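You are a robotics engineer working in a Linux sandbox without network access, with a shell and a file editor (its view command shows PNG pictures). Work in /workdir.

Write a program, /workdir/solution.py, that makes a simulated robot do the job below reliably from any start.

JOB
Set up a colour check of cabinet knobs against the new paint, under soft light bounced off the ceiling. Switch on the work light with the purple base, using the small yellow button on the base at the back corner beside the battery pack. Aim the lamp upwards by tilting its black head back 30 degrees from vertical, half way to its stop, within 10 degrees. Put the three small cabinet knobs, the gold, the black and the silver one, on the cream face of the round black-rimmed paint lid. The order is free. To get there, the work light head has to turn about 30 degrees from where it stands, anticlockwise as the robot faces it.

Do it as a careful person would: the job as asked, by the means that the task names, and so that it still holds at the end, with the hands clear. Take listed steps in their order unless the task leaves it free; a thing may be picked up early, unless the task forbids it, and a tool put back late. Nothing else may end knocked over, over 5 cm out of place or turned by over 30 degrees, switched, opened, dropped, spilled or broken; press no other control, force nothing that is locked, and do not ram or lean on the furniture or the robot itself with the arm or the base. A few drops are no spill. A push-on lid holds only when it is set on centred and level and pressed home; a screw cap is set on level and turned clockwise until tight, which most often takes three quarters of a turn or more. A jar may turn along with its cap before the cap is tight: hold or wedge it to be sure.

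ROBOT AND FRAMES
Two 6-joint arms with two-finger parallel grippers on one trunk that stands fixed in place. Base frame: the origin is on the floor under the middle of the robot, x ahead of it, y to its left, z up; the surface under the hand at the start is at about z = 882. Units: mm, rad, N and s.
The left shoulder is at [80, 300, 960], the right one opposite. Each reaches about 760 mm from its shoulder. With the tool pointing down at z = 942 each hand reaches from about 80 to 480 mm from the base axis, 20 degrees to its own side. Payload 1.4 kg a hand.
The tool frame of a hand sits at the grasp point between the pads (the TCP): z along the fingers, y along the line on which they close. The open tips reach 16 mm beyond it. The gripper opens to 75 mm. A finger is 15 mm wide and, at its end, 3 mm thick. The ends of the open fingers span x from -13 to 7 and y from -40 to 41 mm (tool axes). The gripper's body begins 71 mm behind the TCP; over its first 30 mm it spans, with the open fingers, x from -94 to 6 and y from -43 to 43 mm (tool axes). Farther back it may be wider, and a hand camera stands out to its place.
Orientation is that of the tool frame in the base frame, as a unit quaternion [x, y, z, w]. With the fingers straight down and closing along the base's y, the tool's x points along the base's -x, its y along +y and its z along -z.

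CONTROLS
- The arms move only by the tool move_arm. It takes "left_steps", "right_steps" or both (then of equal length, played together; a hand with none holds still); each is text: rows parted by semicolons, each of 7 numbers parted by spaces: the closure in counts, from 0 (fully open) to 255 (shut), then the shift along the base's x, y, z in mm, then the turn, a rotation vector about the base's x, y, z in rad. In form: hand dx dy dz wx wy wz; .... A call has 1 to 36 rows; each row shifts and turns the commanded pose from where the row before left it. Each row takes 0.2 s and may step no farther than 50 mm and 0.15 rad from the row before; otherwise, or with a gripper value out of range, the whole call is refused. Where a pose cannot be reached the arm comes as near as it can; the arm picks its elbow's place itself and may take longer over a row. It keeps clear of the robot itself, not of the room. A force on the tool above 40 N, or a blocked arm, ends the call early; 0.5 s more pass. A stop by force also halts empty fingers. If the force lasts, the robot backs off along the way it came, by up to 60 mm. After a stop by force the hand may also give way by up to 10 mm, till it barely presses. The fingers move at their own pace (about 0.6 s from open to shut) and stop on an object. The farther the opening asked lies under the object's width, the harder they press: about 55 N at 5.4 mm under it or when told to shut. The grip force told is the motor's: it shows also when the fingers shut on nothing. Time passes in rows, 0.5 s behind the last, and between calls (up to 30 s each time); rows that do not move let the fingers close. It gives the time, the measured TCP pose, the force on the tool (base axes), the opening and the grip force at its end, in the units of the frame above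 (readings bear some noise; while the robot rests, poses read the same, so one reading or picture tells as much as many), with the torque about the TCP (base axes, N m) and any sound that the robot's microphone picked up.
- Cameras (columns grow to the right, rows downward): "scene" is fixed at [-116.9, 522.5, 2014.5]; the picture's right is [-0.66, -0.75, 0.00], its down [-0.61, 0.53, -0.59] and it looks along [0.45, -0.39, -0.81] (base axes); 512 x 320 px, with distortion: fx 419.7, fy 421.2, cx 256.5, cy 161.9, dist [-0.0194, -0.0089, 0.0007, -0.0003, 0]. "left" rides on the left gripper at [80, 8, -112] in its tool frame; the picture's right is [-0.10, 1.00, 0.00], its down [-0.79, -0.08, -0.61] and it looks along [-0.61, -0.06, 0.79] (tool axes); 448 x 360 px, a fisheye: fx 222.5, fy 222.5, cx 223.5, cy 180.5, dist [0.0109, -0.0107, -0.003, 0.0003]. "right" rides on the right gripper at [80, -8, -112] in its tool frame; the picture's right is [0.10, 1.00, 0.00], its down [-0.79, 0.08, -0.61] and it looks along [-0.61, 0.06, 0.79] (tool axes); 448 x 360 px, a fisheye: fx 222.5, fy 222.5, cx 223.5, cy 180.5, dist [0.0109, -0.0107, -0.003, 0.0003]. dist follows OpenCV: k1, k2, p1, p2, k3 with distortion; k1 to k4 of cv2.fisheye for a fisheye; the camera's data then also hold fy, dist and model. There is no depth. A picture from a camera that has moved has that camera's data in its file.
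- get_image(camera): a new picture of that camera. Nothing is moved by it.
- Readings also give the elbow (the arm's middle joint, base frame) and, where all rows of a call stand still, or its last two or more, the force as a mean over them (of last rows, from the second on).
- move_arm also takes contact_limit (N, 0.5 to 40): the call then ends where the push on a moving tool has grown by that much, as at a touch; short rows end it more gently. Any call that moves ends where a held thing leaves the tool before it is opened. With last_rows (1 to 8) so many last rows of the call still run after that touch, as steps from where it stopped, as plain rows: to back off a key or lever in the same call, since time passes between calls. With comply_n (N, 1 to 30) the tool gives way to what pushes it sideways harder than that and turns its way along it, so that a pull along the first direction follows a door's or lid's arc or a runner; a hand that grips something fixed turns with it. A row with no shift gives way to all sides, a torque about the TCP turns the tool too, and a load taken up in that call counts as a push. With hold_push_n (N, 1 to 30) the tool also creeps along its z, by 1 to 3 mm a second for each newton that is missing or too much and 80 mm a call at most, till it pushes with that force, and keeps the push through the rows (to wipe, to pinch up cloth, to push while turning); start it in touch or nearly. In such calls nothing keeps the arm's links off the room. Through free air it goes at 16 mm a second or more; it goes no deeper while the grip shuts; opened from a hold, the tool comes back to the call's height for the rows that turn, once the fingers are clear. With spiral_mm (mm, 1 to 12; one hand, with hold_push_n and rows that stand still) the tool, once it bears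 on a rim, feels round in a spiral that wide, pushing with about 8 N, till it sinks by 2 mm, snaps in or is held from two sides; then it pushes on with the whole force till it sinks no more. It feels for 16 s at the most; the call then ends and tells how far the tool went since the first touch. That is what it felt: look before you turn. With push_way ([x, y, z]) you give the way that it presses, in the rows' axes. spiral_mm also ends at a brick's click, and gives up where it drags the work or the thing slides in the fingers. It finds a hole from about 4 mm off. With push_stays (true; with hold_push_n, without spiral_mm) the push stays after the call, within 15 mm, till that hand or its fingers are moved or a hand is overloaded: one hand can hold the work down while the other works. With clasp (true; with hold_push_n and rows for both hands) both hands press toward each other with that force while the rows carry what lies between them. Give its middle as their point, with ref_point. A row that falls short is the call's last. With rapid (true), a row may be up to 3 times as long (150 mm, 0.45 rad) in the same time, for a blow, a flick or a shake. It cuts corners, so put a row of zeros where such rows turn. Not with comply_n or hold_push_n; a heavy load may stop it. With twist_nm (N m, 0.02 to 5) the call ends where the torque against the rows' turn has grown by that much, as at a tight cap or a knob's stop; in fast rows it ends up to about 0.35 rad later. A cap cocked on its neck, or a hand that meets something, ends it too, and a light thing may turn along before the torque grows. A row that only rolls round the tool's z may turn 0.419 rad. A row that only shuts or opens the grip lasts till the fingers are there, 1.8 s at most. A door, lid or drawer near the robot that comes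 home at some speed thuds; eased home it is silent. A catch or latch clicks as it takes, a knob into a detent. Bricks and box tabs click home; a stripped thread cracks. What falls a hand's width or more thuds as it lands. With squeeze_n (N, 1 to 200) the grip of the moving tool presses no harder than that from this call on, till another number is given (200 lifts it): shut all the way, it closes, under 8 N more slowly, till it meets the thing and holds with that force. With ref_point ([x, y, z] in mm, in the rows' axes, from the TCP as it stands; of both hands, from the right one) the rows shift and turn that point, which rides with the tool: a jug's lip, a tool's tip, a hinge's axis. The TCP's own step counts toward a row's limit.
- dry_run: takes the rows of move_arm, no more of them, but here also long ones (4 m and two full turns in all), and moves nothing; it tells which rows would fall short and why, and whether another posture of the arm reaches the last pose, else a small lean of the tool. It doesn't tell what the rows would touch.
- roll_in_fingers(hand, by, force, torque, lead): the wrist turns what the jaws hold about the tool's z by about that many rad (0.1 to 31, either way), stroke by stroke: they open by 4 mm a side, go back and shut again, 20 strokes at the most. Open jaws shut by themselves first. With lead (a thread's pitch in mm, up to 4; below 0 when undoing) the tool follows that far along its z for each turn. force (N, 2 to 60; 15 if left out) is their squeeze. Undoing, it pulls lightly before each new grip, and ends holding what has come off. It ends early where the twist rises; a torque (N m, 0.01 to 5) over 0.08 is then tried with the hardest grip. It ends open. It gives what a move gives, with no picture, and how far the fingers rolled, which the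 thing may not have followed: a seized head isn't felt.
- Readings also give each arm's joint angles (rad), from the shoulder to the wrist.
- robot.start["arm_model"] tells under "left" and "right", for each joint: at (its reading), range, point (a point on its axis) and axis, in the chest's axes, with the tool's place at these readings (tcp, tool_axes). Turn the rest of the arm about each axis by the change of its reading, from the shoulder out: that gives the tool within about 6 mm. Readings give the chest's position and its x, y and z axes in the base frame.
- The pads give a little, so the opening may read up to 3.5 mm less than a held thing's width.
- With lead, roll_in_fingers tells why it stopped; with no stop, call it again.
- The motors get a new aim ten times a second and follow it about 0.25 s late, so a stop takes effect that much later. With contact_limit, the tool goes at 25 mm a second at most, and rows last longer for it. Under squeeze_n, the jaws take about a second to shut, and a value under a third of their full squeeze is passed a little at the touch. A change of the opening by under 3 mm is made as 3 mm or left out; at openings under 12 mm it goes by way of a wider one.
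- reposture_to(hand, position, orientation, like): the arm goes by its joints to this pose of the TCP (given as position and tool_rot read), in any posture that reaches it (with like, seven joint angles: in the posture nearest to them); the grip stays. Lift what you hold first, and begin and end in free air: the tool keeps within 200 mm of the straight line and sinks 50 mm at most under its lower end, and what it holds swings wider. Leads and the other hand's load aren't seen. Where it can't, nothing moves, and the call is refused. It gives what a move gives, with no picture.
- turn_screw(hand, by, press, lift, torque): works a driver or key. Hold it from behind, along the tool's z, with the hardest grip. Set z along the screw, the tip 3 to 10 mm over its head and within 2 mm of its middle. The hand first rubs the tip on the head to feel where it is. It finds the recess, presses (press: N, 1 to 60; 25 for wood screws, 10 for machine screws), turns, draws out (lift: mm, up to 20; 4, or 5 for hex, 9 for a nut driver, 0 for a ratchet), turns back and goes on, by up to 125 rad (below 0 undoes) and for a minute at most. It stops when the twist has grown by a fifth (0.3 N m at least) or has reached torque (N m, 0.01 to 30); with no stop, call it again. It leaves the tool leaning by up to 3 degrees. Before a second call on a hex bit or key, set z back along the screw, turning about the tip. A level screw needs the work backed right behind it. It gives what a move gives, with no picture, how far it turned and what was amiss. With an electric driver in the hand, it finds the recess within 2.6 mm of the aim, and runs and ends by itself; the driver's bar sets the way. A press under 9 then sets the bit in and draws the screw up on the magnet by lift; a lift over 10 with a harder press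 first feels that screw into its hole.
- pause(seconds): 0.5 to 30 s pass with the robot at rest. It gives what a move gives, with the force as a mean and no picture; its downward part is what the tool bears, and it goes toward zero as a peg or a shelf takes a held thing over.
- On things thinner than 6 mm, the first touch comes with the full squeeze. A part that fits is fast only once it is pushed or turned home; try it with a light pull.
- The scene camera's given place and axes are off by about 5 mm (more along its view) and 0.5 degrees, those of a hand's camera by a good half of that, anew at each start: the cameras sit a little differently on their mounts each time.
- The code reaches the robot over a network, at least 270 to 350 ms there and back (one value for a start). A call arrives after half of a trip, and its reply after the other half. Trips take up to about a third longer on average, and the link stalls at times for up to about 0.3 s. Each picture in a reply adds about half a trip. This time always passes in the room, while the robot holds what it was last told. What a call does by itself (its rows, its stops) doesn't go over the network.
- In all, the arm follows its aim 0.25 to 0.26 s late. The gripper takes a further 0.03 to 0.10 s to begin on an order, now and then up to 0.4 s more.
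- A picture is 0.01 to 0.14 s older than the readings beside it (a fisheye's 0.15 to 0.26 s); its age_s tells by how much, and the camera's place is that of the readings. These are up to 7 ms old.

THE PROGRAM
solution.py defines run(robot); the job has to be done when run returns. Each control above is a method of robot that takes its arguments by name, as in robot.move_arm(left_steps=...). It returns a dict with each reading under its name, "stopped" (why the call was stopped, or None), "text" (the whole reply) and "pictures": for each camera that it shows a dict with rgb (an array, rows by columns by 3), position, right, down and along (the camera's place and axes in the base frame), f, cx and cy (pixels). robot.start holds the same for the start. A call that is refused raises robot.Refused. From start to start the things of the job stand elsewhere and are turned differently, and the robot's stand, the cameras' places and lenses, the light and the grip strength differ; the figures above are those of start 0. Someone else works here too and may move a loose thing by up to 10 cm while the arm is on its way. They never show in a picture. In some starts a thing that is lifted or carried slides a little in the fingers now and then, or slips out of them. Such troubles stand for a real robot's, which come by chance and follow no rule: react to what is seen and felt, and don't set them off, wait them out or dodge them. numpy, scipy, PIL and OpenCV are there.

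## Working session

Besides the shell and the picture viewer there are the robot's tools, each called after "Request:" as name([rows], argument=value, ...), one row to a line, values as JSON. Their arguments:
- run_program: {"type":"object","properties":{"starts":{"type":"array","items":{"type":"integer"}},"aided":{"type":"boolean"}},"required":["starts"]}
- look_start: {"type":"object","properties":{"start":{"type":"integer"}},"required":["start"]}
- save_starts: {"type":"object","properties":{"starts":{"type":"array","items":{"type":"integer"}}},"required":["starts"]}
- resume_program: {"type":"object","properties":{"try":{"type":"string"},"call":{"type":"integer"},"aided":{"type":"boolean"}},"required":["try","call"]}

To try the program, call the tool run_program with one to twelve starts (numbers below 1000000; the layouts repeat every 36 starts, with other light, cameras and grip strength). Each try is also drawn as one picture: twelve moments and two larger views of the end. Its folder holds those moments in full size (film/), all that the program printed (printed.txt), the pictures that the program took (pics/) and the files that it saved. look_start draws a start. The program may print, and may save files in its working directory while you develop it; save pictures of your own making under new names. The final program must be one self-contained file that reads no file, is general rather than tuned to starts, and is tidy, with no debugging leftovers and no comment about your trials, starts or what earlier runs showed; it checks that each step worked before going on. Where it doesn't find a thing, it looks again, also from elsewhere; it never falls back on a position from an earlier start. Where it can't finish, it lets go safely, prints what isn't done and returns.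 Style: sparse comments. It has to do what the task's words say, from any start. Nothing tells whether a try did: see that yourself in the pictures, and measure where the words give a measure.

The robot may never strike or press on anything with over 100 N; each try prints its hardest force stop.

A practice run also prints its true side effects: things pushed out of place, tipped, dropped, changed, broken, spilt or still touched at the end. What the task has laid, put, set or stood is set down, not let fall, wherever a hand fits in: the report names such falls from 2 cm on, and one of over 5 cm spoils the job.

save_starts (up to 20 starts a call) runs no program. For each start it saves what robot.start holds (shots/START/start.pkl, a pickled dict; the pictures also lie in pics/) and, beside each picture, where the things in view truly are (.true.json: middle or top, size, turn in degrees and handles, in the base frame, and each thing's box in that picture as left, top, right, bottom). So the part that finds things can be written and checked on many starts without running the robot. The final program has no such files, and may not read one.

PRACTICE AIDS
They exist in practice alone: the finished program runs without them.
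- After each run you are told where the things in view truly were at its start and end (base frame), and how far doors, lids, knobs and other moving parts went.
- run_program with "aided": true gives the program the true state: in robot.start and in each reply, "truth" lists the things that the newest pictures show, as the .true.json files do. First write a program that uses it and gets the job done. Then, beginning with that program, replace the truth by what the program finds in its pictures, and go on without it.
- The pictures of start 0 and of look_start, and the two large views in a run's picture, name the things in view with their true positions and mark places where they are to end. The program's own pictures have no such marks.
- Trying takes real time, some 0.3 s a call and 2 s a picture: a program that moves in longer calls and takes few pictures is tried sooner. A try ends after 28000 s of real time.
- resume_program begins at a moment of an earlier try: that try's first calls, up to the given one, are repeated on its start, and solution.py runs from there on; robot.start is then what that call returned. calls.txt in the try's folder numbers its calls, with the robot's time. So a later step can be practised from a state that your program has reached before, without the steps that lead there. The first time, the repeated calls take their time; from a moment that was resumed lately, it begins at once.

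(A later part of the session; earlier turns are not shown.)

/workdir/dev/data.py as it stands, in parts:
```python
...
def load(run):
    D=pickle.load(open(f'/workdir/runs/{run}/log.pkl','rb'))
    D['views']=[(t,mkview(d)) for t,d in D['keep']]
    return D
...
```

```bash
cd /workdir/dev; cat > touched.py <<'P'
from data import *
for run in sys.argv[1:]:
    D=load(run); last={}; out=[]
    N={}
    for l in open(f'/workdir/runs/{run}/notes.txt'):
        w=l.split(); N[int(w[0])]=w[1]
    for i,(n,k,o) in enumerate(D['log'],1):
        T=o.get('truth') or []
        if isinstance(T,str): 
            if i==0: print(T)
            continue
        for t in T:
            if not isinstance(t,dict) or 'knob' in t['name'] or 'flake' in t['name'] or 'button' in t['name'] or 'battery' in t['name'] or 'head' in t['name']: continue
            c=np.array(t['centre']); key=t['name']
            if key in last and 0<np.abs(c-last[key]).max()<30:
                near=min(N,key=lambda j:abs(j-i)); out.append(f"{i}({N[near]}@{near},gap {o.get('right_finger_gap')}) {key} {c-last[key]}")
            last[key]=c
    if out: print(run,'; '.join(out))
P
python3 touched.py $(cd ../runs; ls -d 01[012]_*); python3 - <<'P'
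from data import *
D=load('012_start49')
for i,(n,k,o) in enumerate(D['log'],1):
    if isinstance(o.get('truth'),str) : print(i,n,o['truth'][:300]); break
P
```

```text
010_start0 11(find@19,gap 75.0) touch-up pot [ -1.   0. -20.]; 12(find@19,gap 75.0) touch-up pot [ 1.  0. 20.]; 12(find@19,gap 75.0) touch-up pot [ -1.   0. -20.]; 13(find@19,gap None) touch-up pot [ 1.  0. 20.]; 13(find@19,gap None) touch-up pot [ -1.   0. -20.]; 20(find@19,gap 75.0) touch-up pot [ 1.  0. 20.]; 20(find@19,gap 75.0) touch-up pot [ -1.   0. -20.]; 20(find@19,gap 75.0) touch-up pot [  1.   0. -19.]; 21(find@19,gap 75.0) touch-up pot [ -1.   0. -20.]; 21(find@19,gap 75.0) touch-up pot [  1.   0. -19.]; 21(find@19,gap 75.0) touch-up pot [  0.   1. -19.]; 21(find@19,gap 75.0) touch-up pot [  0.  -1. -20.]; 21(find@19,gap 75.0) touch-up pot [  0.   1. -19.]; 22(find@19,gap 42.9) touch-up pot [ 1.  0. 20.]; 22(find@19,gap 42.9) touch-up pot [  0.   1. -19.]; 22(find@19,gap 42.9) touch-up pot [  0.  -1. -20.]; 22(find@19,gap 42.9) touch-up pot [  0.   1. -19.]; 23(find@25,gap 42.9) touch-up pot [  1.   0. -19.]; 23(find@25,gap 42.9) touch-up pot [  0.   1. -19.]; 23(find@25,gap 42.9) touch-up pot [  0.   1. -19.]; 24(find@25,gap 42.9) touch-up pot [  1.   0. -19.]; 24(find@25,gap 42.9) touch-up pot [  0.   1. -19.]; 24(find@25,gap 42.9) touch-up pot [  0.   1. -19.]; 25(find@25,gap None) touch-up pot [  1.   0. -19.]; 25(find@25,gap None) touch-up pot [  0.   1. -19.]; 25(find@25,gap None) touch-up pot [  0.   1. -19.]; 26(find@25,gap 42.9) touch-up pot [ 0. -1. 19.]; 27(find@28,gap 42.9) touch-up pot [ 0. -1. 19.]; 28(find@28,gap None) touch-up pot [ 0. -1. 19.]; 29(find@28,gap 42.9) touch-up pot [ 0.  1. 20.]; 29(find@28,gap 42.9) touch-up pot [ 0. -1. 19.]; 29(find@28,gap 42.9) touch-up pot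 [ 1.  0. 20.]; 30(pick@31,gap 42.9) touch-up pot [  0.   1. -19.]; 30(pick@31,gap 42.9) touch-up pot [ 0. -1. 19.]; 30(pick@31,gap 42.9) touch-up pot [-1.  0. 19.]; 30(pick@31,gap 42.9) touch-up pot [ 1.  0. 20.]; 31(pick@31,gap 42.9) touch-up pot [  0.   1. -19.]; 31(pick@31,gap 42.9) touch-up pot [ 0. -1. 19.]; 31(pick@31,gap 42.9) touch-up pot [-1.  0. 19.]; 31(pick@31,gap 42.9) touch-up pot [ 1.  0. 20.]; 32(pick@31,gap 42.9) touch-up pot [  0.   1. -19.]; 32(pick@31,gap 42.9) touch-up pot [ 0. -1. 19.]; 32(pick@31,gap 42.9) touch-up pot [-1.  0. 19.]; 32(pick@31,gap 42.9) touch-up pot [ 1.  0. 20.]; 33(gap@34,gap None) touch-up pot [  0.   1. -19.]; 33(gap@34,gap None) touch-up pot [ 0. -1. 19.]; 33(gap@34,gap None) touch-up pot [-1.  0. 19.]; 33(gap@34,gap None) touch-up pot [ 1.  0. 20.]; 34(gap@34,gap 28.9) touch-up pot [  0.   1. -19.]; 34(gap@34,gap 28.9) touch-up pot [ 0. -1. 19.]; 34(gap@34,gap 28.9) touch-up pot [-1.  0. 19.]; 34(gap@34,gap 28.9) touch-up pot [ 1.  0. 20.]; 35(gap@34,gap 28.9) touch-up pot [ 0.  1. 20.]; 35(gap@34,gap 28.9) touch-up pot [-1.  0. 19.]; 35(gap@34,gap 28.9) touch-up pot [ 1.  0. 20.]; 36(gap@34,gap 28.9) touch-up pot [ 0. -1. 19.]; 37(carry@38,gap 28.9) touch-up pot [ 0. -1. 19.]; 38(carry@38,gap None) touch-up pot [ 0. -1. 19.]; 39(carry@38,gap 28.9) touch-up pot [ 0. -1. 19.]; 40(carry@38,gap 28.9) touch-up pot [  0.  -1. -20.]; 40(carry@38,gap 28.9) touch-up pot [ 1.  0. 20.]; 41(down@42,gap 28.9) touch-up pot [ 0.  1. 20.]; 41(down@42,gap 28.9) touch-up pot [-1.  0. 19.]; 41(down@42,gap 28.9) touch-up pot [ 1.  0. 20.]; 42(down@42,gap 28.9) touch-up pot [ 0.  1. 20.]; 42(down@42,gap 28.9) touch-up pot [-1.  0. 19.]; 42(down@42,gap 28.9) touch-up pot [ 1.  0. 20.]; 43(down@43,gap 28.9) touch-up pot [ 0.  1. 20.]; 43(down@43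,gap 28.9) touch-up pot [-1.  0. 19.]; 43(down@43,gap 28.9) touch-up pot [ 1.  0. 20.]; 44(down@44,gap 28.9) touch-up pot [ 0.  1. 20.]; 44(down@44,gap 28.9) touch-up pot [-1.  0. 19.]; 44(down@44,gap 28.9) touch-up pot [ 1.  0. 20.]; 45(down@45,gap 28.9) touch-up pot [ 0.  1. 20.]; 45(down@45,gap 28.9) touch-up pot [-1.  0. 19.]; 45(down@45,gap 28.9) touch-up pot [ 1.  0. 20.]; 46(down@45,gap 28.9) touch-up pot [ 0.  1. 20.]; 46(down@45,gap 28.9) touch-up pot [-1.  0. 19.]; 46(down@45,gap 28.9) touch-up pot [ 1.  0. 20.]; 47(down@45,gap None) touch-up pot [ 0.  1. 20.]; 47(down@45,gap None) touch-up pot [-1.  0. 19.]; 47(down@45,gap None) touch-up pot [ 1.  0. 20.]; 48(let@49,gap 28.9) touch-up pot [ 0.  1. 20.]; 48(let@49,gap 28.9) touch-up pot [-1.  0. 19.]; 48(let@49,gap 28.9) touch-up pot [ 1.  0. 20.]; 49(let@49,gap 42.8) touch-up pot [ 0.  1. 20.]; 49(let@49,gap 42.8) touch-up pot [-1.  0. 19.]; 49(let@49,gap 42.8) touch-up pot [ 1.  0. 20.]; 50(let@49,gap 42.8) touch-up pot [ 0. -1. 19.]; 51(let@49,gap 74.9) touch-up pot [  0.   1. -19.]; 52(find@54,gap 74.9) touch-up pot [ -1.   0. -20.]; 52(find@54,gap 74.9) touch-up pot [  1.   0. -19.]; 52(find@54,gap 74.9) touch-up pot [  0.   1. -19.]; 52(find@54,gap 74.9) touch-up pot [  0.  -1. -20.]; 52(find@54,gap 74.9) touch-up pot [  0.   1. -19.]; 53(find@54,gap 74.9) touch-up pot [ -1.   0. -20.]; 53(find@54,gap 74.9) touch-up pot [  1.   0. -19.]; 53(find@54,gap 74.9) touch-up pot [  0.   1. -19.]; 53(find@54,gap 74.9) touch-up pot [  0.  -1. -20.]; 53(find@54,gap 74.9) touch-up pot [  0.   1. -19.]; 54(find@54,gap None) touch-up pot [ -1.   0. -20.]; 54(find@54,gap None) touch-up pot [  1.   0. -19.]; 54(find@54,gap None) touch-up pot [  0.   1. -19.]; 54(find@54,gap None) touch-up pot [  0.  -1. -20.]; 54(find@54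,gap None) touch-up pot [  0.   1. -19.]; 55(find@54,gap 74.9) touch-up pot [ -1.   0. -20.]; 55(find@54,gap 74.9) touch-up pot [  1.   0. -19.]; 56(find@54,gap 74.9) touch-up pot [ -1.   0. -20.]; 56(find@54,gap 74.9) touch-up pot [  1.   0. -19.]; 56(find@54,gap 74.9) touch-up pot [  0.   1. -19.]; 57(stock@58,gap 74.9) touch-up pot [ -1.   0. -20.]; 57(stock@58,gap 74.9) touch-up pot [  1.   0. -19.]; 57(stock@58,gap 74.9) touch-up pot [  0.   1. -19.]; 58(stock@58,gap None) touch-up pot [ -1.   0. -20.]; 58(stock@58,gap None) touch-up pot [  1.   0. -19.]; 58(stock@58,gap None) touch-up pot [  0.   1. -19.]; 59(stock@58,gap 74.9) touch-up pot [ -1.   0. -20.]; 59(stock@58,gap 74.9) touch-up pot [  1.   0. -19.]; 59(stock@58,gap 74.9) touch-up pot [  0.   1. -19.]; 59(stock@58,gap 74.9) touch-up pot [  0.  -1. -20.]; 59(stock@58,gap 74.9) touch-up pot [  0.   1. -19.]; 60(stock@58,gap 41.8) touch-up pot [ -1.   0. -20.]; 60(stock@58,gap 41.8) touch-up pot [  1.   0. -19.]; 60(stock@58,gap 41.8) touch-up pot [  0.   1. -19.]; 60(stock@58,gap 41.8) touch-up pot [  0.  -1. -20.]; 60(stock@58,gap 41.8) touch-up pot [  0.   1. -19.]; 61(find@63,gap 41.8) touch-up pot [  1.   0. -19.]; 61(find@63,gap 41.8) touch-up pot [  0.   1. -19.]; 61(find@63,gap 41.8) touch-up pot [  0.   1. -19.]; 62(find@63,gap 41.8) touch-up pot [  1.   0. -19.]; 62(find@63,gap 41.8) touch-up pot [  0.   1. -19.]; 62(find@63,gap 41.8) touch-up pot [  0.   1. -19.]; 63(find@63,gap None) touch-up pot [  1.   0. -19.]; 63(find@63,gap None) touch-up pot [  0.   1. -19.]; 63(find@63,gap None) touch-up pot [  0.   1. -19.]; 64(find@63,gap 41.8) touch-up pot [  0.  -1. -20.]; 64(find@63,gap 41.8) touch-up pot [-1.  0. 19.]; 65(find@66,gap 41.8) touch-up pot [  0.  -1. -20.]; 65(find@66,gap 41.8) touch-up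 pot [-1.  0. 19.]; 66(find@66,gap None) touch-up pot [  0.  -1. -20.]; 66(find@66,gap None) touch-up pot [-1.  0. 19.]; 67(find@66,gap 41.8) touch-up pot [ 0.  1. 20.]; 67(find@66,gap 41.8) touch-up pot [-1.  0. 19.]; 67(find@66,gap 41.8) touch-up pot [ 1.  0. 20.]; 68(pick@69,gap 41.8) touch-up pot [ 0.  1. 20.]; 68(pick@69,gap 41.8) touch-up pot [-1.  0. 19.]; 68(pick@69,gap 41.8) touch-up pot [ 1.  0. 20.]; 69(pick@69,gap 41.8) touch-up pot [  0.   1. -19.]; 69(pick@69,gap 41.8) touch-up pot [ 0. -1. 19.]; 69(pick@69,gap 41.8) touch-up pot [-1.  0. 19.]; 69(pick@69,gap 41.8) touch-up pot [ 1.  0. 20.]; 70(pick@69,gap 41.8) touch-up pot [  0.   1. -19.]; 70(pick@69,gap 41.8) touch-up pot [ 0. -1. 19.]; 70(pick@69,gap 41.8) touch-up pot [-1.  0. 19.]; 70(pick@69,gap 41.8) touch-up pot [ 1.  0. 20.]; 71(gap@72,gap None) touch-up pot [  0.   1. -19.]; 71(gap@72,gap None) touch-up pot [ 0. -1. 19.]; 71(gap@72,gap None) touch-up pot [-1.  0. 19.]; 71(gap@72,gap None) touch-up pot [ 1.  0. 20.]; 72(gap@72,gap 29.1) touch-up pot [  0.   1. -19.]; 72(gap@72,gap 29.1) touch-up pot [ 0. -1. 19.]; 72(gap@72,gap 29.1) touch-up pot [-1.  0. 19.]; 72(gap@72,gap 29.1) touch-up pot [ 1.  0. 20.]; 73(gap@72,gap 29.1) touch-up pot [ 0.  1. 20.]; 73(gap@72,gap 29.1) touch-up pot [-1.  0. 19.]; 73(gap@72,gap 29.1) touch-up pot [ 1.  0. 20.]; 74(gap@72,gap 29.1) touch-up pot [-1.  0. 19.]; 74(gap@72,gap 29.1) touch-up pot [  0.  -1. -20.]; 75(carry@76,gap 29.1) touch-up pot [-1.  0. 19.]; 75(carry@76,gap 29.1) touch-up pot [  0.  -1. -20.]; 76(carry@76,gap None) touch-up pot [-1.  0. 19.]; 76(carry@76,gap None) touch-up pot [  0.  -1. -20.]; 77(carry@76,gap 29.1) touch-up pot [ 0. -1. 19.]; 78(carry@76,gap 29.1) touch-up pot [ 0.  1. 20.]; 78(carry@76,gap 29.1) touch-up pot [ 0. -1. 19.];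 78(carry@76,gap 29.1) touch-up pot [ 1.  0. 20.]; 79(down@80,gap 28.9) touch-up pot [ 0.  1. 20.]; 79(down@80,gap 28.9) touch-up pot [-1.  0. 19.]; 79(down@80,gap 28.9) touch-up pot [ 1.  0. 20.]; 80(down@80,gap 28.9) touch-up pot [ 0.  1. 20.]; 80(down@80,gap 28.9) touch-up pot [-1.  0. 19.]; 80(down@80,gap 28.9) touch-up pot [ 1.  0. 20.]; 81(down@81,gap 28.9) touch-up pot [ 0.  1. 20.]; 81(down@81,gap 28.9) touch-up pot [-1.  0. 19.]; 81(down@81,gap 28.9) touch-up pot [ 1.  0. 20.]; 82(down@82,gap 28.9) touch-up pot [ 0.  1. 20.]; 82(down@82,gap 28.9) touch-up pot [-1.  0. 19.]; 82(down@82,gap 28.9) touch-up pot [ 1.  0. 20.]; 83(down@82,gap 28.9) touch-up pot [ 0.  1. 20.]; 83(down@82,gap 28.9) touch-up pot [-1.  0. 19.]; 83(down@82,gap 28.9) touch-up pot [ 1.  0. 20.]; 84(down@82,gap None) touch-up pot [ 0.  1. 20.]; 84(down@82,gap None) touch-up pot [-1.  0. 19.]; 84(down@82,gap None) touch-up pot [ 1.  0. 20.]; 85(let@86,gap 28.9) touch-up pot [ 0.  1. 20.]; 85(let@86,gap 28.9) touch-up pot [-1.  0. 19.]; 85(let@86,gap 28.9) touch-up pot [ 1.  0. 20.]; 86(let@86,gap 42.9) touch-up pot [ 0.  1. 20.]; 86(let@86,gap 42.9) touch-up pot [-1.  0. 19.]; 86(let@86,gap 42.9) touch-up pot [ 1.  0. 20.]; 87(let@86,gap 42.9) touch-up pot [  0.   1. -19.]; 88(let@86,gap 74.9) touch-up pot [-1.  0. 19.]; 88(let@86,gap 74.9) touch-up pot [  0.  -1. -20.]; 89(find@91,gap 74.9) touch-up pot [ -1.   0. -20.]; 89(find@91,gap 74.9) touch-up pot [  1.   0. -19.]; 89(find@91,gap 74.9) touch-up pot [  0.   1. -19.]; 89(find@91,gap 74.9) touch-up pot [  0.  -1. -20.]; 89(find@91,gap 74.9) touch-up pot [  0.   1. -19.]; 90(find@91,gap 74.9) touch-up pot [ -1.   0. -20.]; 90(find@91,gap 74.9) touch-up pot [  1.   0. -19.]; 90(find@91,gap 74.9) touch-up pot [  0.   1. -19.]; 90(find@91,gap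 74.9) touch-up pot [  0.  -1. -20.]; 90(find@91,gap 74.9) touch-up pot [  0.   1. -19.]; 91(find@91,gap None) touch-up pot [ -1.   0. -20.]; 91(find@91,gap None) touch-up pot [  1.   0. -19.]; 91(find@91,gap None) touch-up pot [  0.   1. -19.]; 91(find@91,gap None) touch-up pot [  0.  -1. -20.]; 91(find@91,gap None) touch-up pot [  0.   1. -19.]; 92(find@91,gap 74.9) touch-up pot [ -1.   0. -20.]; 92(find@91,gap 74.9) touch-up pot [  1.   0. -19.]; 93(find@91,gap 74.9) touch-up pot [ -1.   0. -20.]; 93(find@91,gap 74.9) touch-up pot [  1.   0. -19.]; 93(find@91,gap 74.9) touch-up pot [  0.   1. -19.]; 94(stock@95,gap 74.9) touch-up pot [ -1.   0. -20.]; 94(stock@95,gap 74.9) touch-up pot [  1.   0. -19.]; 94(stock@95,gap 74.9) touch-up pot [  0.   1. -19.]; 95(stock@95,gap None) touch-up pot [ -1.   0. -20.]; 95(stock@95,gap None) touch-up pot [  1.   0. -19.]; 95(stock@95,gap None) touch-up pot [  0.   1. -19.]; 96(stock@95,gap 74.9) touch-up pot [ -1.   0. -20.]; 96(stock@95,gap 74.9) touch-up pot [  1.   0. -19.]; 96(stock@95,gap 74.9) touch-up pot [  0.   1. -19.]; 97(stock@95,gap 74.9) touch-up pot [ 1.  0. 20.]; 97(stock@95,gap 74.9) touch-up pot [  0.   1. -19.]; 97(stock@95,gap 74.9) touch-up pot [  0.  -1. -20.]; 97(stock@95,gap 74.9) touch-up pot [  0.   1. -19.]; 98(stock@95,gap 42.0) touch-up pot [ 1.  0. 20.]; 98(stock@95,gap 42.0) touch-up pot [  0.   1. -19.]; 98(stock@95,gap 42.0) touch-up pot [  0.  -1. -20.]; 98(stock@95,gap 42.0) touch-up pot [  0.   1. -19.]; 99(find@101,gap 42.0) touch-up pot [  1.   0. -19.]; 99(find@101,gap 42.0) touch-up pot [  0.   1. -19.]; 99(find@101,gap 42.0) touch-up pot [  0.   1. -19.]; 100(find@101,gap 42.0) touch-up pot [  1.   0. -19.]; 100(find@101,gap 42.0) touch-up pot [  0.   1. -19.]; 100(find@101,gap 42.0) touch-up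 pot [  0.   1. -19.]; 101(find@101,gap None) touch-up pot [  1.   0. -19.]; 101(find@101,gap None) touch-up pot [  0.   1. -19.]; 101(find@101,gap None) touch-up pot [  0.   1. -19.]; 102(find@101,gap 42.0) touch-up pot [ 0. -1. 19.]; 102(find@101,gap 42.0) touch-up pot [-1.  0. 19.]; 102(find@101,gap 42.0) touch-up pot [  0.   1. -19.]; 103(find@104,gap 42.0) touch-up pot [ 0. -1. 19.]; 103(find@104,gap 42.0) touch-up pot [-1.  0. 19.]; 103(find@104,gap 42.0) touch-up pot [  0.   1. -19.]; 104(find@104,gap None) touch-up pot [ 0. -1. 19.]; 104(find@104,gap None) touch-up pot [-1.  0. 19.]; 104(find@104,gap None) touch-up pot [  0.   1. -19.]; 105(find@104,gap 42.0) touch-up pot [  0.  -1. -20.]; 105(find@104,gap 42.0) touch-up pot [  0.   1. -19.]; 105(find@104,gap 42.0) touch-up pot [-1.  0. 19.]; 105(find@104,gap 42.0) touch-up pot [ 1.  0. 20.]; 106(pick@107,gap 42.0) touch-up pot [  0.   1. -19.]; 106(pick@107,gap 42.0) touch-up pot [ 0. -1. 19.]; 106(pick@107,gap 42.0) touch-up pot [-1.  0. 19.]; 106(pick@107,gap 42.0) touch-up pot [ 1.  0. 20.]; 107(pick@107,gap 42.0) touch-up pot [ 0. -1. 19.]; 107(pick@107,gap 42.0) touch-up pot [ 0.  1. 20.]; 107(pick@107,gap 42.0) touch-up pot [ 0. -1. 19.]; 107(pick@107,gap 42.0) touch-up pot [-1.  0. 19.]; 107(pick@107,gap 42.0) touch-up pot [ 1.  0. 20.]; 108(pick@107,gap 42.0) touch-up pot [ 0. -1. 19.]; 108(pick@107,gap 42.0) touch-up pot [ 0.  1. 20.]; 108(pick@107,gap 42.0) touch-up pot [ 0. -1. 19.]; 108(pick@107,gap 42.0) touch-up pot [-1.  0. 19.]; 108(pick@107,gap 42.0) touch-up pot [ 1.  0. 20.]; 109(gap@110,gap None) touch-up pot [ 0. -1. 19.]; 109(gap@110,gap None) touch-up pot [ 0.  1. 20.]; 109(gap@110,gap None) touch-up pot [ 0. -1. 19.]; 109(gap@110,gap None) touch-up pot [-1.  0. 19.]; 109(gap@110,gap None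) touch-up pot [ 1.  0. 20.]; 110(gap@110,gap 28.9) touch-up pot [ 0. -1. 19.]; 110(gap@110,gap 28.9) touch-up pot [ 0.  1. 20.]; 110(gap@110,gap 28.9) touch-up pot [ 0. -1. 19.]; 110(gap@110,gap 28.9) touch-up pot [-1.  0. 19.]; 110(gap@110,gap 28.9) touch-up pot [ 1.  0. 20.]; 111(gap@110,gap 28.9) touch-up pot [  0.  -1. -20.]; 111(gap@110,gap 28.9) touch-up pot [  0.   1. -19.]; 111(gap@110,gap 28.9) touch-up pot [-1.  0. 19.]; 111(gap@110,gap 28.9) touch-up pot [ 1.  0. 20.]; 112(gap@110,gap 28.9) touch-up pot [  0.   1. -19.]; 113(carry@114,gap 28.9) touch-up pot [  0.   1. -19.]; 114(carry@114,gap None) touch-up pot [  0.   1. -19.]; 115(carry@114,gap 28.9) touch-up pot [ 0. -1. 19.]; 116(carry@114,gap 28.9) touch-up pot [ 0.  1. 20.]; 116(carry@114,gap 28.9) touch-up pot [ 0. -1. 19.]; 116(carry@114,gap 28.9) touch-up pot [ 1.  0. 20.]; 117(down@118,gap 28.9) touch-up pot [  0.   1. -19.]; 117(down@118,gap 28.9) touch-up pot [ 0. -1. 19.]; 117(down@118,gap 28.9) touch-up pot [-1.  0. 19.]; 117(down@118,gap 28.9) touch-up pot [ 1.  0. 20.]; 118(down@118,gap 28.9) touch-up pot [  0.   1. -19.]; 118(down@118,gap 28.9) touch-up pot [ 0. -1. 19.]; 118(down@118,gap 28.9) touch-up pot [-1.  0. 19.]; 118(down@118,gap 28.9) touch-up pot [ 1.  0. 20.]; 119(down@119,gap 28.9) touch-up pot [  0.   1. -19.]; 119(down@119,gap 28.9) touch-up pot [ 0. -1. 19.]; 119(down@119,gap 28.9) touch-up pot [-1.  0. 19.]; 119(down@119,gap 28.9) touch-up pot [ 1.  0. 20.]; 120(down@120,gap 28.9) touch-up pot [  0.   1. -19.]; 120(down@120,gap 28.9) touch-up pot [ 0. -1. 19.]; 120(down@120,gap 28.9) touch-up pot [-1.  0. 19.]; 120(down@120,gap 28.9) touch-up pot [ 1.  0. 20.]; 121(down@120,gap 28.9) touch-up pot [  0.   1. -19.]; 121(down@120,gap 28.9) touch-up pot [ 0. -1. 19.]; 121(down@120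,gap 28.9) touch-up pot [-1.  0. 19.]; 121(down@120,gap 28.9) touch-up pot [ 1.  0. 20.]; 122(down@120,gap None) touch-up pot [  0.   1. -19.]; 122(down@120,gap None) touch-up pot [ 0. -1. 19.]; 122(down@120,gap None) touch-up pot [-1.  0. 19.]; 122(down@120,gap None) touch-up pot [ 1.  0. 20.]; 123(let@124,gap 28.9) touch-up pot [ 0.  1. 20.]; 123(let@124,gap 28.9) touch-up pot [-1.  0. 19.]; 123(let@124,gap 28.9) touch-up pot [ 1.  0. 20.]; 124(let@124,gap 42.8) touch-up pot [ 0.  1. 20.]; 124(let@124,gap 42.8) touch-up pot [ 0. -1. 19.]; 124(let@124,gap 42.8) touch-up pot [ 1.  0. 20.]; 125(let@124,gap 42.8) touch-up pot [-1.  0. 19.]; 125(let@124,gap 42.8) touch-up pot [  0.  -1. -20.]; 126(let@124,gap 74.9) touch-up pot [  0.   1. -19.]; 127(stock@129,gap 74.9) touch-up pot [ 1.  0. 20.]; 127(stock@129,gap 74.9) touch-up pot [  0.   1. -19.]; 127(stock@129,gap 74.9) touch-up pot [  0.  -1. -20.]; 127(stock@129,gap 74.9) touch-up pot [  0.   1. -19.]; 128(stock@129,gap 74.9) touch-up pot [ 1.  0. 20.]; 128(stock@129,gap 74.9) touch-up pot [  0.   1. -19.]; 128(stock@129,gap 74.9) touch-up pot [  0.  -1. -20.]; 128(stock@129,gap 74.9) touch-up pot [  0.   1. -19.]; 129(stock@129,gap None) touch-up pot [ 1.  0. 20.]; 129(stock@129,gap None) touch-up pot [  0.   1. -19.]; 129(stock@129,gap None) touch-up pot [  0.  -1. -20.]; 129(stock@129,gap None) touch-up pot [  0.   1. -19.]; 130(stock@129,gap 74.9) touch-up pot [ -1.   0. -20.]; 130(stock@129,gap 74.9) touch-up pot [  1.   0. -19.]; 131(stock@129,gap 74.9) touch-up pot [ -1.   0. -20.]; 131(stock@129,gap 74.9) touch-up pot [  1.   0. -19.]; 131(stock@129,gap 74.9) touch-up pot [  0.   1. -19.]; 132(stock@129,gap 74.9) touch-up pot [ -1.   0. -20.]; 132(stock@129,gap 74.9) touch-up pot [  1.   0. -19.]; 132(stock@129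,gap 74.9) touch-up pot [  0.   1. -19.]; 133(lamp@136,gap None) touch-up pot [ -1.   0. -20.]; 133(lamp@136,gap None) touch-up pot [  1.   0. -19.]; 133(lamp@136,gap None) touch-up pot [  0.   1. -19.]; 137(lamp@136,gap 74.9) touch-up pot [ -1.   0. -20.]; 137(lamp@136,gap 74.9) touch-up pot [  1.   0. -19.]; 137(lamp@136,gap 74.9) touch-up pot [  0.   1. -19.]; 138(lamp@136,gap 74.9) touch-up pot [ -1.   0. -20.]; 138(lamp@136,gap 74.9) touch-up pot [  1.   0. -19.]; 138(lamp@136,gap 74.9) touch-up pot [  0.   1. -19.]; 138(lamp@136,gap 74.9) touch-up pot [  0.  -1. -20.]; 138(lamp@136,gap 74.9) touch-up pot [  0.   1. -19.]; 139(lamp@136,gap 74.9) touch-up pot [ -1.   0. -20.]; 139(lamp@136,gap 74.9) touch-up pot [  1.   0. -19.]; 139(lamp@136,gap 74.9) touch-up pot [  0.   1. -19.]; 139(lamp@136,gap 74.9) touch-up pot [  0.  -1. -20.]; 139(lamp@136,gap 74.9) touch-up pot [  0.   1. -19.]; 140(head@143,gap None) touch-up pot [ -1.   0. -20.]; 140(head@143,gap None) touch-up pot [  1.   0. -19.]; 140(head@143,gap None) touch-up pot [  0.   1. -19.]; 140(head@143,gap None) touch-up pot [  0.  -1. -20.]; 140(head@143,gap None) touch-up pot [  0.   1. -19.]; 141(head@143,gap 74.9) touch-up pot [ -1.   0. -20.]; 141(head@143,gap 74.9) touch-up pot [  1.   0. -19.]; 141(head@143,gap 74.9) touch-up pot [  0.   1. -19.]; 141(head@143,gap 74.9) touch-up pot [  0.  -1. -20.]; 141(head@143,gap 74.9) touch-up pot [  0.   1. -19.]; 142(head@143,gap 74.9) touch-up pot [ -1.   0. -20.]; 142(head@143,gap 74.9) touch-up pot [  1.   0. -19.]; 142(head@143,gap 74.9) touch-up pot [  0.   1. -19.]; 142(head@143,gap 74.9) touch-up pot [  0.  -1. -20.]; 142(head@143,gap 74.9) touch-up pot [  0.   1. -19.]; 143(head@143,gap None) touch-up pot [ -1.   0. -20.]; 143(head@143,gap None) touch-up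 pot [  1.   0. -19.]; 143(head@143,gap None) touch-up pot [  0.   1. -19.]; 143(head@143,gap None) touch-up pot [  0.  -1. -20.]; 143(head@143,gap None) touch-up pot [  0.   1. -19.]; 144(head@143,gap 74.9) touch-up pot [ -1.   0. -20.]; 144(head@143,gap 74.9) touch-up pot [  1.   0. -19.]; 144(head@143,gap 74.9) touch-up pot [  0.   1. -19.]; 144(head@143,gap 74.9) touch-up pot [  0.  -1. -20.]; 144(head@143,gap 74.9) touch-up pot [  0.   1. -19.]; 145(head@143,gap 74.9) touch-up pot [ -1.   0. -20.]; 145(head@143,gap 74.9) touch-up pot [  1.   0. -19.]; 145(head@143,gap 74.9) touch-up pot [  0.   1. -19.]; 145(head@143,gap 74.9) touch-up pot [  0.  -1. -20.]; 145(head@143,gap 74.9) touch-up pot [  0.   1. -19.]; 146(hold@147,gap 74.9) touch-up pot [ -1.   0. -20.]; 146(hold@147,gap 74.9) touch-up pot [  1.   0. -19.]; 146(hold@147,gap 74.9) touch-up pot [  0.   1. -19.]; 146(hold@147,gap 74.9) touch-up pot [  0.  -1. -20.]; 146(hold@147,gap 74.9) touch-up pot [  0.   1. -19.]; 147(hold@147,gap 74.9) touch-up pot [ -1.   0. -20.]; 147(hold@147,gap 74.9) touch-up pot [  1.   0. -19.]; 147(hold@147,gap 74.9) touch-up pot [  0.   1. -19.]; 147(hold@147,gap 74.9) touch-up pot [  0.  -1. -20.]; 147(hold@147,gap 74.9) touch-up pot [  0.   1. -19.]; 148(rest@148,gap 30.4) touch-up pot [ -1.   0. -20.]; 148(rest@148,gap 30.4) touch-up pot [  1.   0. -19.]; 148(rest@148,gap 30.4) touch-up pot [  0.   1. -19.]; 148(rest@148,gap 30.4) touch-up pot [  0.  -1. -20.]; 148(rest@148,gap 30.4) touch-up pot [  0.   1. -19.]; 149(rest@149,gap 30.0) touch-up pot [ -1.   0. -20.]; 149(rest@149,gap 30.0) touch-up pot [  1.   0. -19.]; 149(rest@149,gap 30.0) touch-up pot [  0.   1. -19.]; 149(rest@149,gap 30.0) touch-up pot [  0.  -1. -20.]; 149(rest@149,gap 30.0) touch-up pot [  0.   1. -19.];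 150(rest@150,gap 30.0) touch-up pot [ -1.   0. -20.]; 150(rest@150,gap 30.0) touch-up pot [  1.   0. -19.]; 150(rest@150,gap 30.0) touch-up pot [  0.   1. -19.]; 150(rest@150,gap 30.0) touch-up pot [  0.  -1. -20.]; 150(rest@150,gap 30.0) touch-up pot [  0.   1. -19.]; 151(sprang@151,gap 75.0) touch-up pot [ -1.   0. -20.]; 151(sprang@151,gap 75.0) touch-up pot [  1.   0. -19.]; 151(sprang@151,gap 75.0) touch-up pot [  0.   1. -19.]; 151(sprang@151,gap 75.0) touch-up pot [  0.  -1. -20.]; 151(sprang@151,gap 75.0) touch-up pot [  0.   1. -19.]; 152(sprang@151,gap 75.0) touch-up pot [ -1.   0. -20.]; 152(sprang@151,gap 75.0) touch-up pot [  1.   0. -19.]; 152(sprang@151,gap 75.0) touch-up pot [  0.   1. -19.]; 152(sprang@151,gap 75.0) touch-up pot [  0.  -1. -20.]; 152(sprang@151,gap 75.0) touch-up pot [  0.   1. -19.]; 153(sprang@151,gap 75.0) touch-up pot [ -1.   0. -20.]; 153(sprang@151,gap 75.0) touch-up pot [  1.   0. -19.]; 153(sprang@151,gap 75.0) touch-up pot [  0.   1. -19.]; 153(sprang@151,gap 75.0) touch-up pot [  0.  -1. -20.]; 153(sprang@151,gap 75.0) touch-up pot [  0.   1. -19.]; 154(sprang@151,gap 75.0) touch-up pot [ -1.   0. -20.]; 154(sprang@151,gap 75.0) touch-up pot [  1.   0. -19.]; 154(sprang@151,gap 75.0) touch-up pot [  0.   1. -19.]; 154(sprang@151,gap 75.0) touch-up pot [  0.  -1. -20.]; 154(sprang@151,gap 75.0) touch-up pot [  0.   1. -19.]; 155(sprang@151,gap 75.0) touch-up pot [ -1.   0. -20.]; 155(sprang@151,gap 75.0) touch-up pot [  1.   0. -19.]; 155(sprang@151,gap 75.0) touch-up pot [  0.   1. -19.]; 155(sprang@151,gap 75.0) touch-up pot [  0.  -1. -20.]; 155(sprang@151,gap 75.0) touch-up pot [  0.   1. -19.]; 156(head@159,gap None) touch-up pot [ -1.   0. -20.]; 156(head@159,gap None) touch-up pot [  1.   0. -19.]; 156(head@159,gap None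) touch-up pot [  0.   1. -19.]; 156(head@159,gap None) touch-up pot [  0.  -1. -20.]; 156(head@159,gap None) touch-up pot [  0.   1. -19.]; 157(head@159,gap 75.0) touch-up pot [ -1.   0. -20.]; 157(head@159,gap 75.0) touch-up pot [  1.   0. -19.]; 157(head@159,gap 75.0) touch-up pot [  0.   1. -19.]; 157(head@159,gap 75.0) touch-up pot [  0.  -1. -20.]; 157(head@159,gap 75.0) touch-up pot [  0.   1. -19.]; 158(head@159,gap 75.0) touch-up pot [ -1.   0. -20.]; 158(head@159,gap 75.0) touch-up pot [  1.   0. -19.]; 158(head@159,gap 75.0) touch-up pot [  0.   1. -19.]; 158(head@159,gap 75.0) touch-up pot [  0.  -1. -20.]; 158(head@159,gap 75.0) touch-up pot [  0.   1. -19.]; 159(head@159,gap None) touch-up pot [ -1.   0. -20.]; 159(head@159,gap None) touch-up pot [  1.   0. -19.]; 159(head@159,gap None) touch-up pot [  0.   1. -19.]; 159(head@159,gap None) touch-up pot [  0.  -1. -20.]; 159(head@159,gap None) touch-up pot [  0.   1. -19.]; 160(head@159,gap 75.0) touch-up pot [ -1.   0. -20.]; 160(head@159,gap 75.0) touch-up pot [  1.   0. -19.]; 160(head@159,gap 75.0) touch-up pot [  0.   1. -19.]; 161(head@159,gap 75.0) touch-up pot [ -1.   0. -20.]; 162(head@159,gap 75.0) touch-up pot [ 1.  0. 20.]; 162(head@159,gap 75.0) touch-up pot [ -1.   0. -20.]; 162(head@159,gap 75.0) touch-up pot [  1.   0. -19.]; 162(head@159,gap 75.0) touch-up pot [  0.   1. -19.]; 162(head@159,gap 75.0) touch-up pot [  0.  -1. -20.]; 163(head@159,gap 75.0) touch-up pot [ -1.   0. -20.]; 163(head@159,gap 75.0) touch-up pot [  1.   0. -19.]; 163(head@159,gap 75.0) touch-up pot [  0.   1. -19.]; 163(head@159,gap 75.0) touch-up pot [  0.  -1. -20.]; 164(head@159,gap None) touch-up pot [ -1.   0. -20.]; 164(head@159,gap None) touch-up pot [  1.   0. -19.]; 164(head@159,gap None) touch-up pot [  0.   1.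 -19.]; 164(head@159,gap None) touch-up pot [  0.  -1. -20.]; 165(head@159,gap 75.0) touch-up pot [ -1.   0. -20.]; 165(head@159,gap 75.0) touch-up pot [  1.   0. -19.]; 165(head@159,gap 75.0) touch-up pot [  0.   1. -19.]; 166(head@159,gap 75.0) touch-up pot [ -1.   0. -20.]; 166(head@159,gap 75.0) touch-up pot [  1.   0. -19.]; 166(head@159,gap 75.0) touch-up pot [  0.   1. -19.]; 167(head@159,gap None) touch-up pot [ -1.   0. -20.]; 167(head@159,gap None) touch-up pot [  1.   0. -19.]; 167(head@159,gap None) touch-up pot [  0.   1. -19.]; 171(lamp@176,gap 75.0) touch-up pot [ -1.   0. -20.]; 171(lamp@176,gap 75.0) touch-up pot [  1.   0. -19.]; 171(lamp@176,gap 75.0) touch-up pot [  0.   1. -19.]; 172(lamp@176,gap 75.0) touch-up pot [ -1.   0. -20.]; 172(lamp@176,gap 75.0) touch-up pot [  1.   0. -19.]; 172(lamp@176,gap 75.0) touch-up pot [  0.   1. -19.]; 173(lamp@176,gap None) touch-up pot [ -1.   0. -20.]; 173(lamp@176,gap None) touch-up pot [  1.   0. -19.]; 173(lamp@176,gap None) touch-up pot [  0.   1. -19.]; 174(lamp@176,gap 75.0) touch-up pot [ -1.   0. -20.]; 174(lamp@176,gap 75.0) touch-up pot [  1.   0. -19.]; 174(lamp@176,gap 75.0) touch-up pot [  0.   1. -19.]; 174(lamp@176,gap 75.0) touch-up pot [  0.  -1. -20.]; 175(lamp@176,gap 75.0) touch-up pot [ -1.   0. -20.]; 175(lamp@176,gap 75.0) touch-up pot [  1.   0. -19.]; 175(lamp@176,gap 75.0) touch-up pot [  0.   1. -19.]; 175(lamp@176,gap 75.0) touch-up pot [  0.  -1. -20.]; 176(lamp@176,gap None) touch-up pot [ -1.   0. -20.]; 176(lamp@176,gap None) touch-up pot [  1.   0. -19.]; 176(lamp@176,gap None) touch-up pot [  0.   1. -19.]; 176(lamp@176,gap None) touch-up pot [  0.  -1. -20.]; 177(lamp@176,gap 75.0) touch-up pot [ -1.   0. -20.]; 177(lamp@176,gap 75.0) touch-up pot [  1.   0. -19.]; 177(lamp@176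,gap 75.0) touch-up pot [  0.   1. -19.]; 177(lamp@176,gap 75.0) touch-up pot [  0.  -1. -20.]; 178(lamp@176,gap 75.0) touch-up pot [ -1.   0. -20.]; 178(lamp@176,gap 75.0) touch-up pot [  1.   0. -19.]; 178(lamp@176,gap 75.0) touch-up pot [  0.   1. -19.]; 179(lamp@176,gap 75.0) touch-up pot [ -1.   0. -20.]; 180(button@182,gap 75.0) touch-up pot [ 1.  0. 20.]; 181(button@182,gap 75.0) touch-up pot [-1.  0. 19.]; 181(button@182,gap 75.0) touch-up pot [ 1.  0. 20.]; 182(button@182,gap None) touch-up pot [-1.  0. 19.]; 182(button@182,gap None) touch-up pot [ 1.  0. 20.]; 183(button@182,gap 75.0) touch-up pot [-1.  0. 19.]; 183(button@182,gap 75.0) touch-up pot [ 1.  0. 20.]; 184(button@185,gap 75.0) touch-up pot [-1.  0. 19.]; 184(button@185,gap 75.0) touch-up pot [ 1.  0. 20.]; 185(button@185,gap None) touch-up pot [-1.  0. 19.]; 185(button@185,gap None) touch-up pot [ 1.  0. 20.]; 186(button@185,gap 75.0) touch-up pot [-1.  0. 19.]; 186(button@185,gap 75.0) touch-up pot [  1.   0. -19.]; 187(button@185,gap 75.0) touch-up pot [  0.   1. -19.]; 191(press@191,gap 75.0) touch-up pot [ 0. -1. 19.]; 192(press@192,gap 75.0) touch-up pot [  0.   1. -19.]; 192(press@192,gap 75.0) touch-up pot [ 0. -1. 19.]; 193(press@192,gap 75.0) touch-up pot [ -1.   0. -20.]; 194(press@192,gap 75.0) touch-up pot [ 1.  0. 20.]; 194(press@192,gap 75.0) touch-up pot [ -1.   0. -20.]; 194(press@192,gap 75.0) touch-up pot [  1.   0. -19.]; 195(press@192,gap 75.0) touch-up pot [ -1.   0. -20.]; 195(press@192,gap 75.0) touch-up pot [  1.   0. -19.]; 195(press@192,gap 75.0) touch-up pot [  0.   1. -19.]; 195(press@192,gap 75.0) touch-up pot [  0.  -1. -20.]; 196(press@192,gap 75.0) touch-up pot [ -1.   0. -20.]; 196(press@192,gap 75.0) touch-up pot [  1.   0. -19.]; 196(press@192,gap 75.0) touch-up pot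 [  0.   1. -19.]; 196(press@192,gap 75.0) touch-up pot [  0.  -1. -20.]; 197(press@192,gap 75.0) touch-up pot [ -1.   0. -20.]; 197(press@192,gap 75.0) touch-up pot [  1.   0. -19.]; 197(press@192,gap 75.0) touch-up pot [  0.   1. -19.]; 197(press@192,gap 75.0) touch-up pot [  0.  -1. -20.]; 198(press@192,gap None) touch-up pot [ -1.   0. -20.]; 198(press@192,gap None) touch-up pot [  1.   0. -19.]; 198(press@192,gap None) touch-up pot [  0.   1. -19.]; 198(press@192,gap None) touch-up pot [  0.  -1. -20.]; 199(press@192,gap 75.0) touch-up pot [ -1.   0. -20.]; 199(press@192,gap 75.0) touch-up pot [  1.   0. -19.]
< truncated lines 2-20 >
...touch-up pot [  1.   0. -19.]; 179(glow@181,gap 0.0) touch-up pot [  0.   1. -19.]; 179(glow@181,gap 0.0) touch-up pot [  0.  -1. -20.]; 179(glow@181,gap 0.0) touch-up pot [  0.   1. -19.]; 180(glow@181,gap 0.0) touch-up pot [ -1.   0. -20.]; 180(glow@181,gap 0.0) touch-up pot [  1.   0. -19.]; 180(glow@181,gap 0.0) touch-up pot [  0.   1. -19.]; 180(glow@181,gap 0.0) touch-up pot [  0.  -1. -20.]; 180(glow@181,gap 0.0) touch-up pot [  0.   1. -19.]; 181(glow@181,gap None) touch-up pot [ -1.   0. -20.]; 181(glow@181,gap None) touch-up pot [  1.   0. -19.]; 181(glow@181,gap None) touch-up pot [  0.   1. -19.]; 181(glow@181,gap None) touch-up pot [  0.  -1. -20.]; 181(glow@181,gap None) touch-up pot [  0.   1. -19.]
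```

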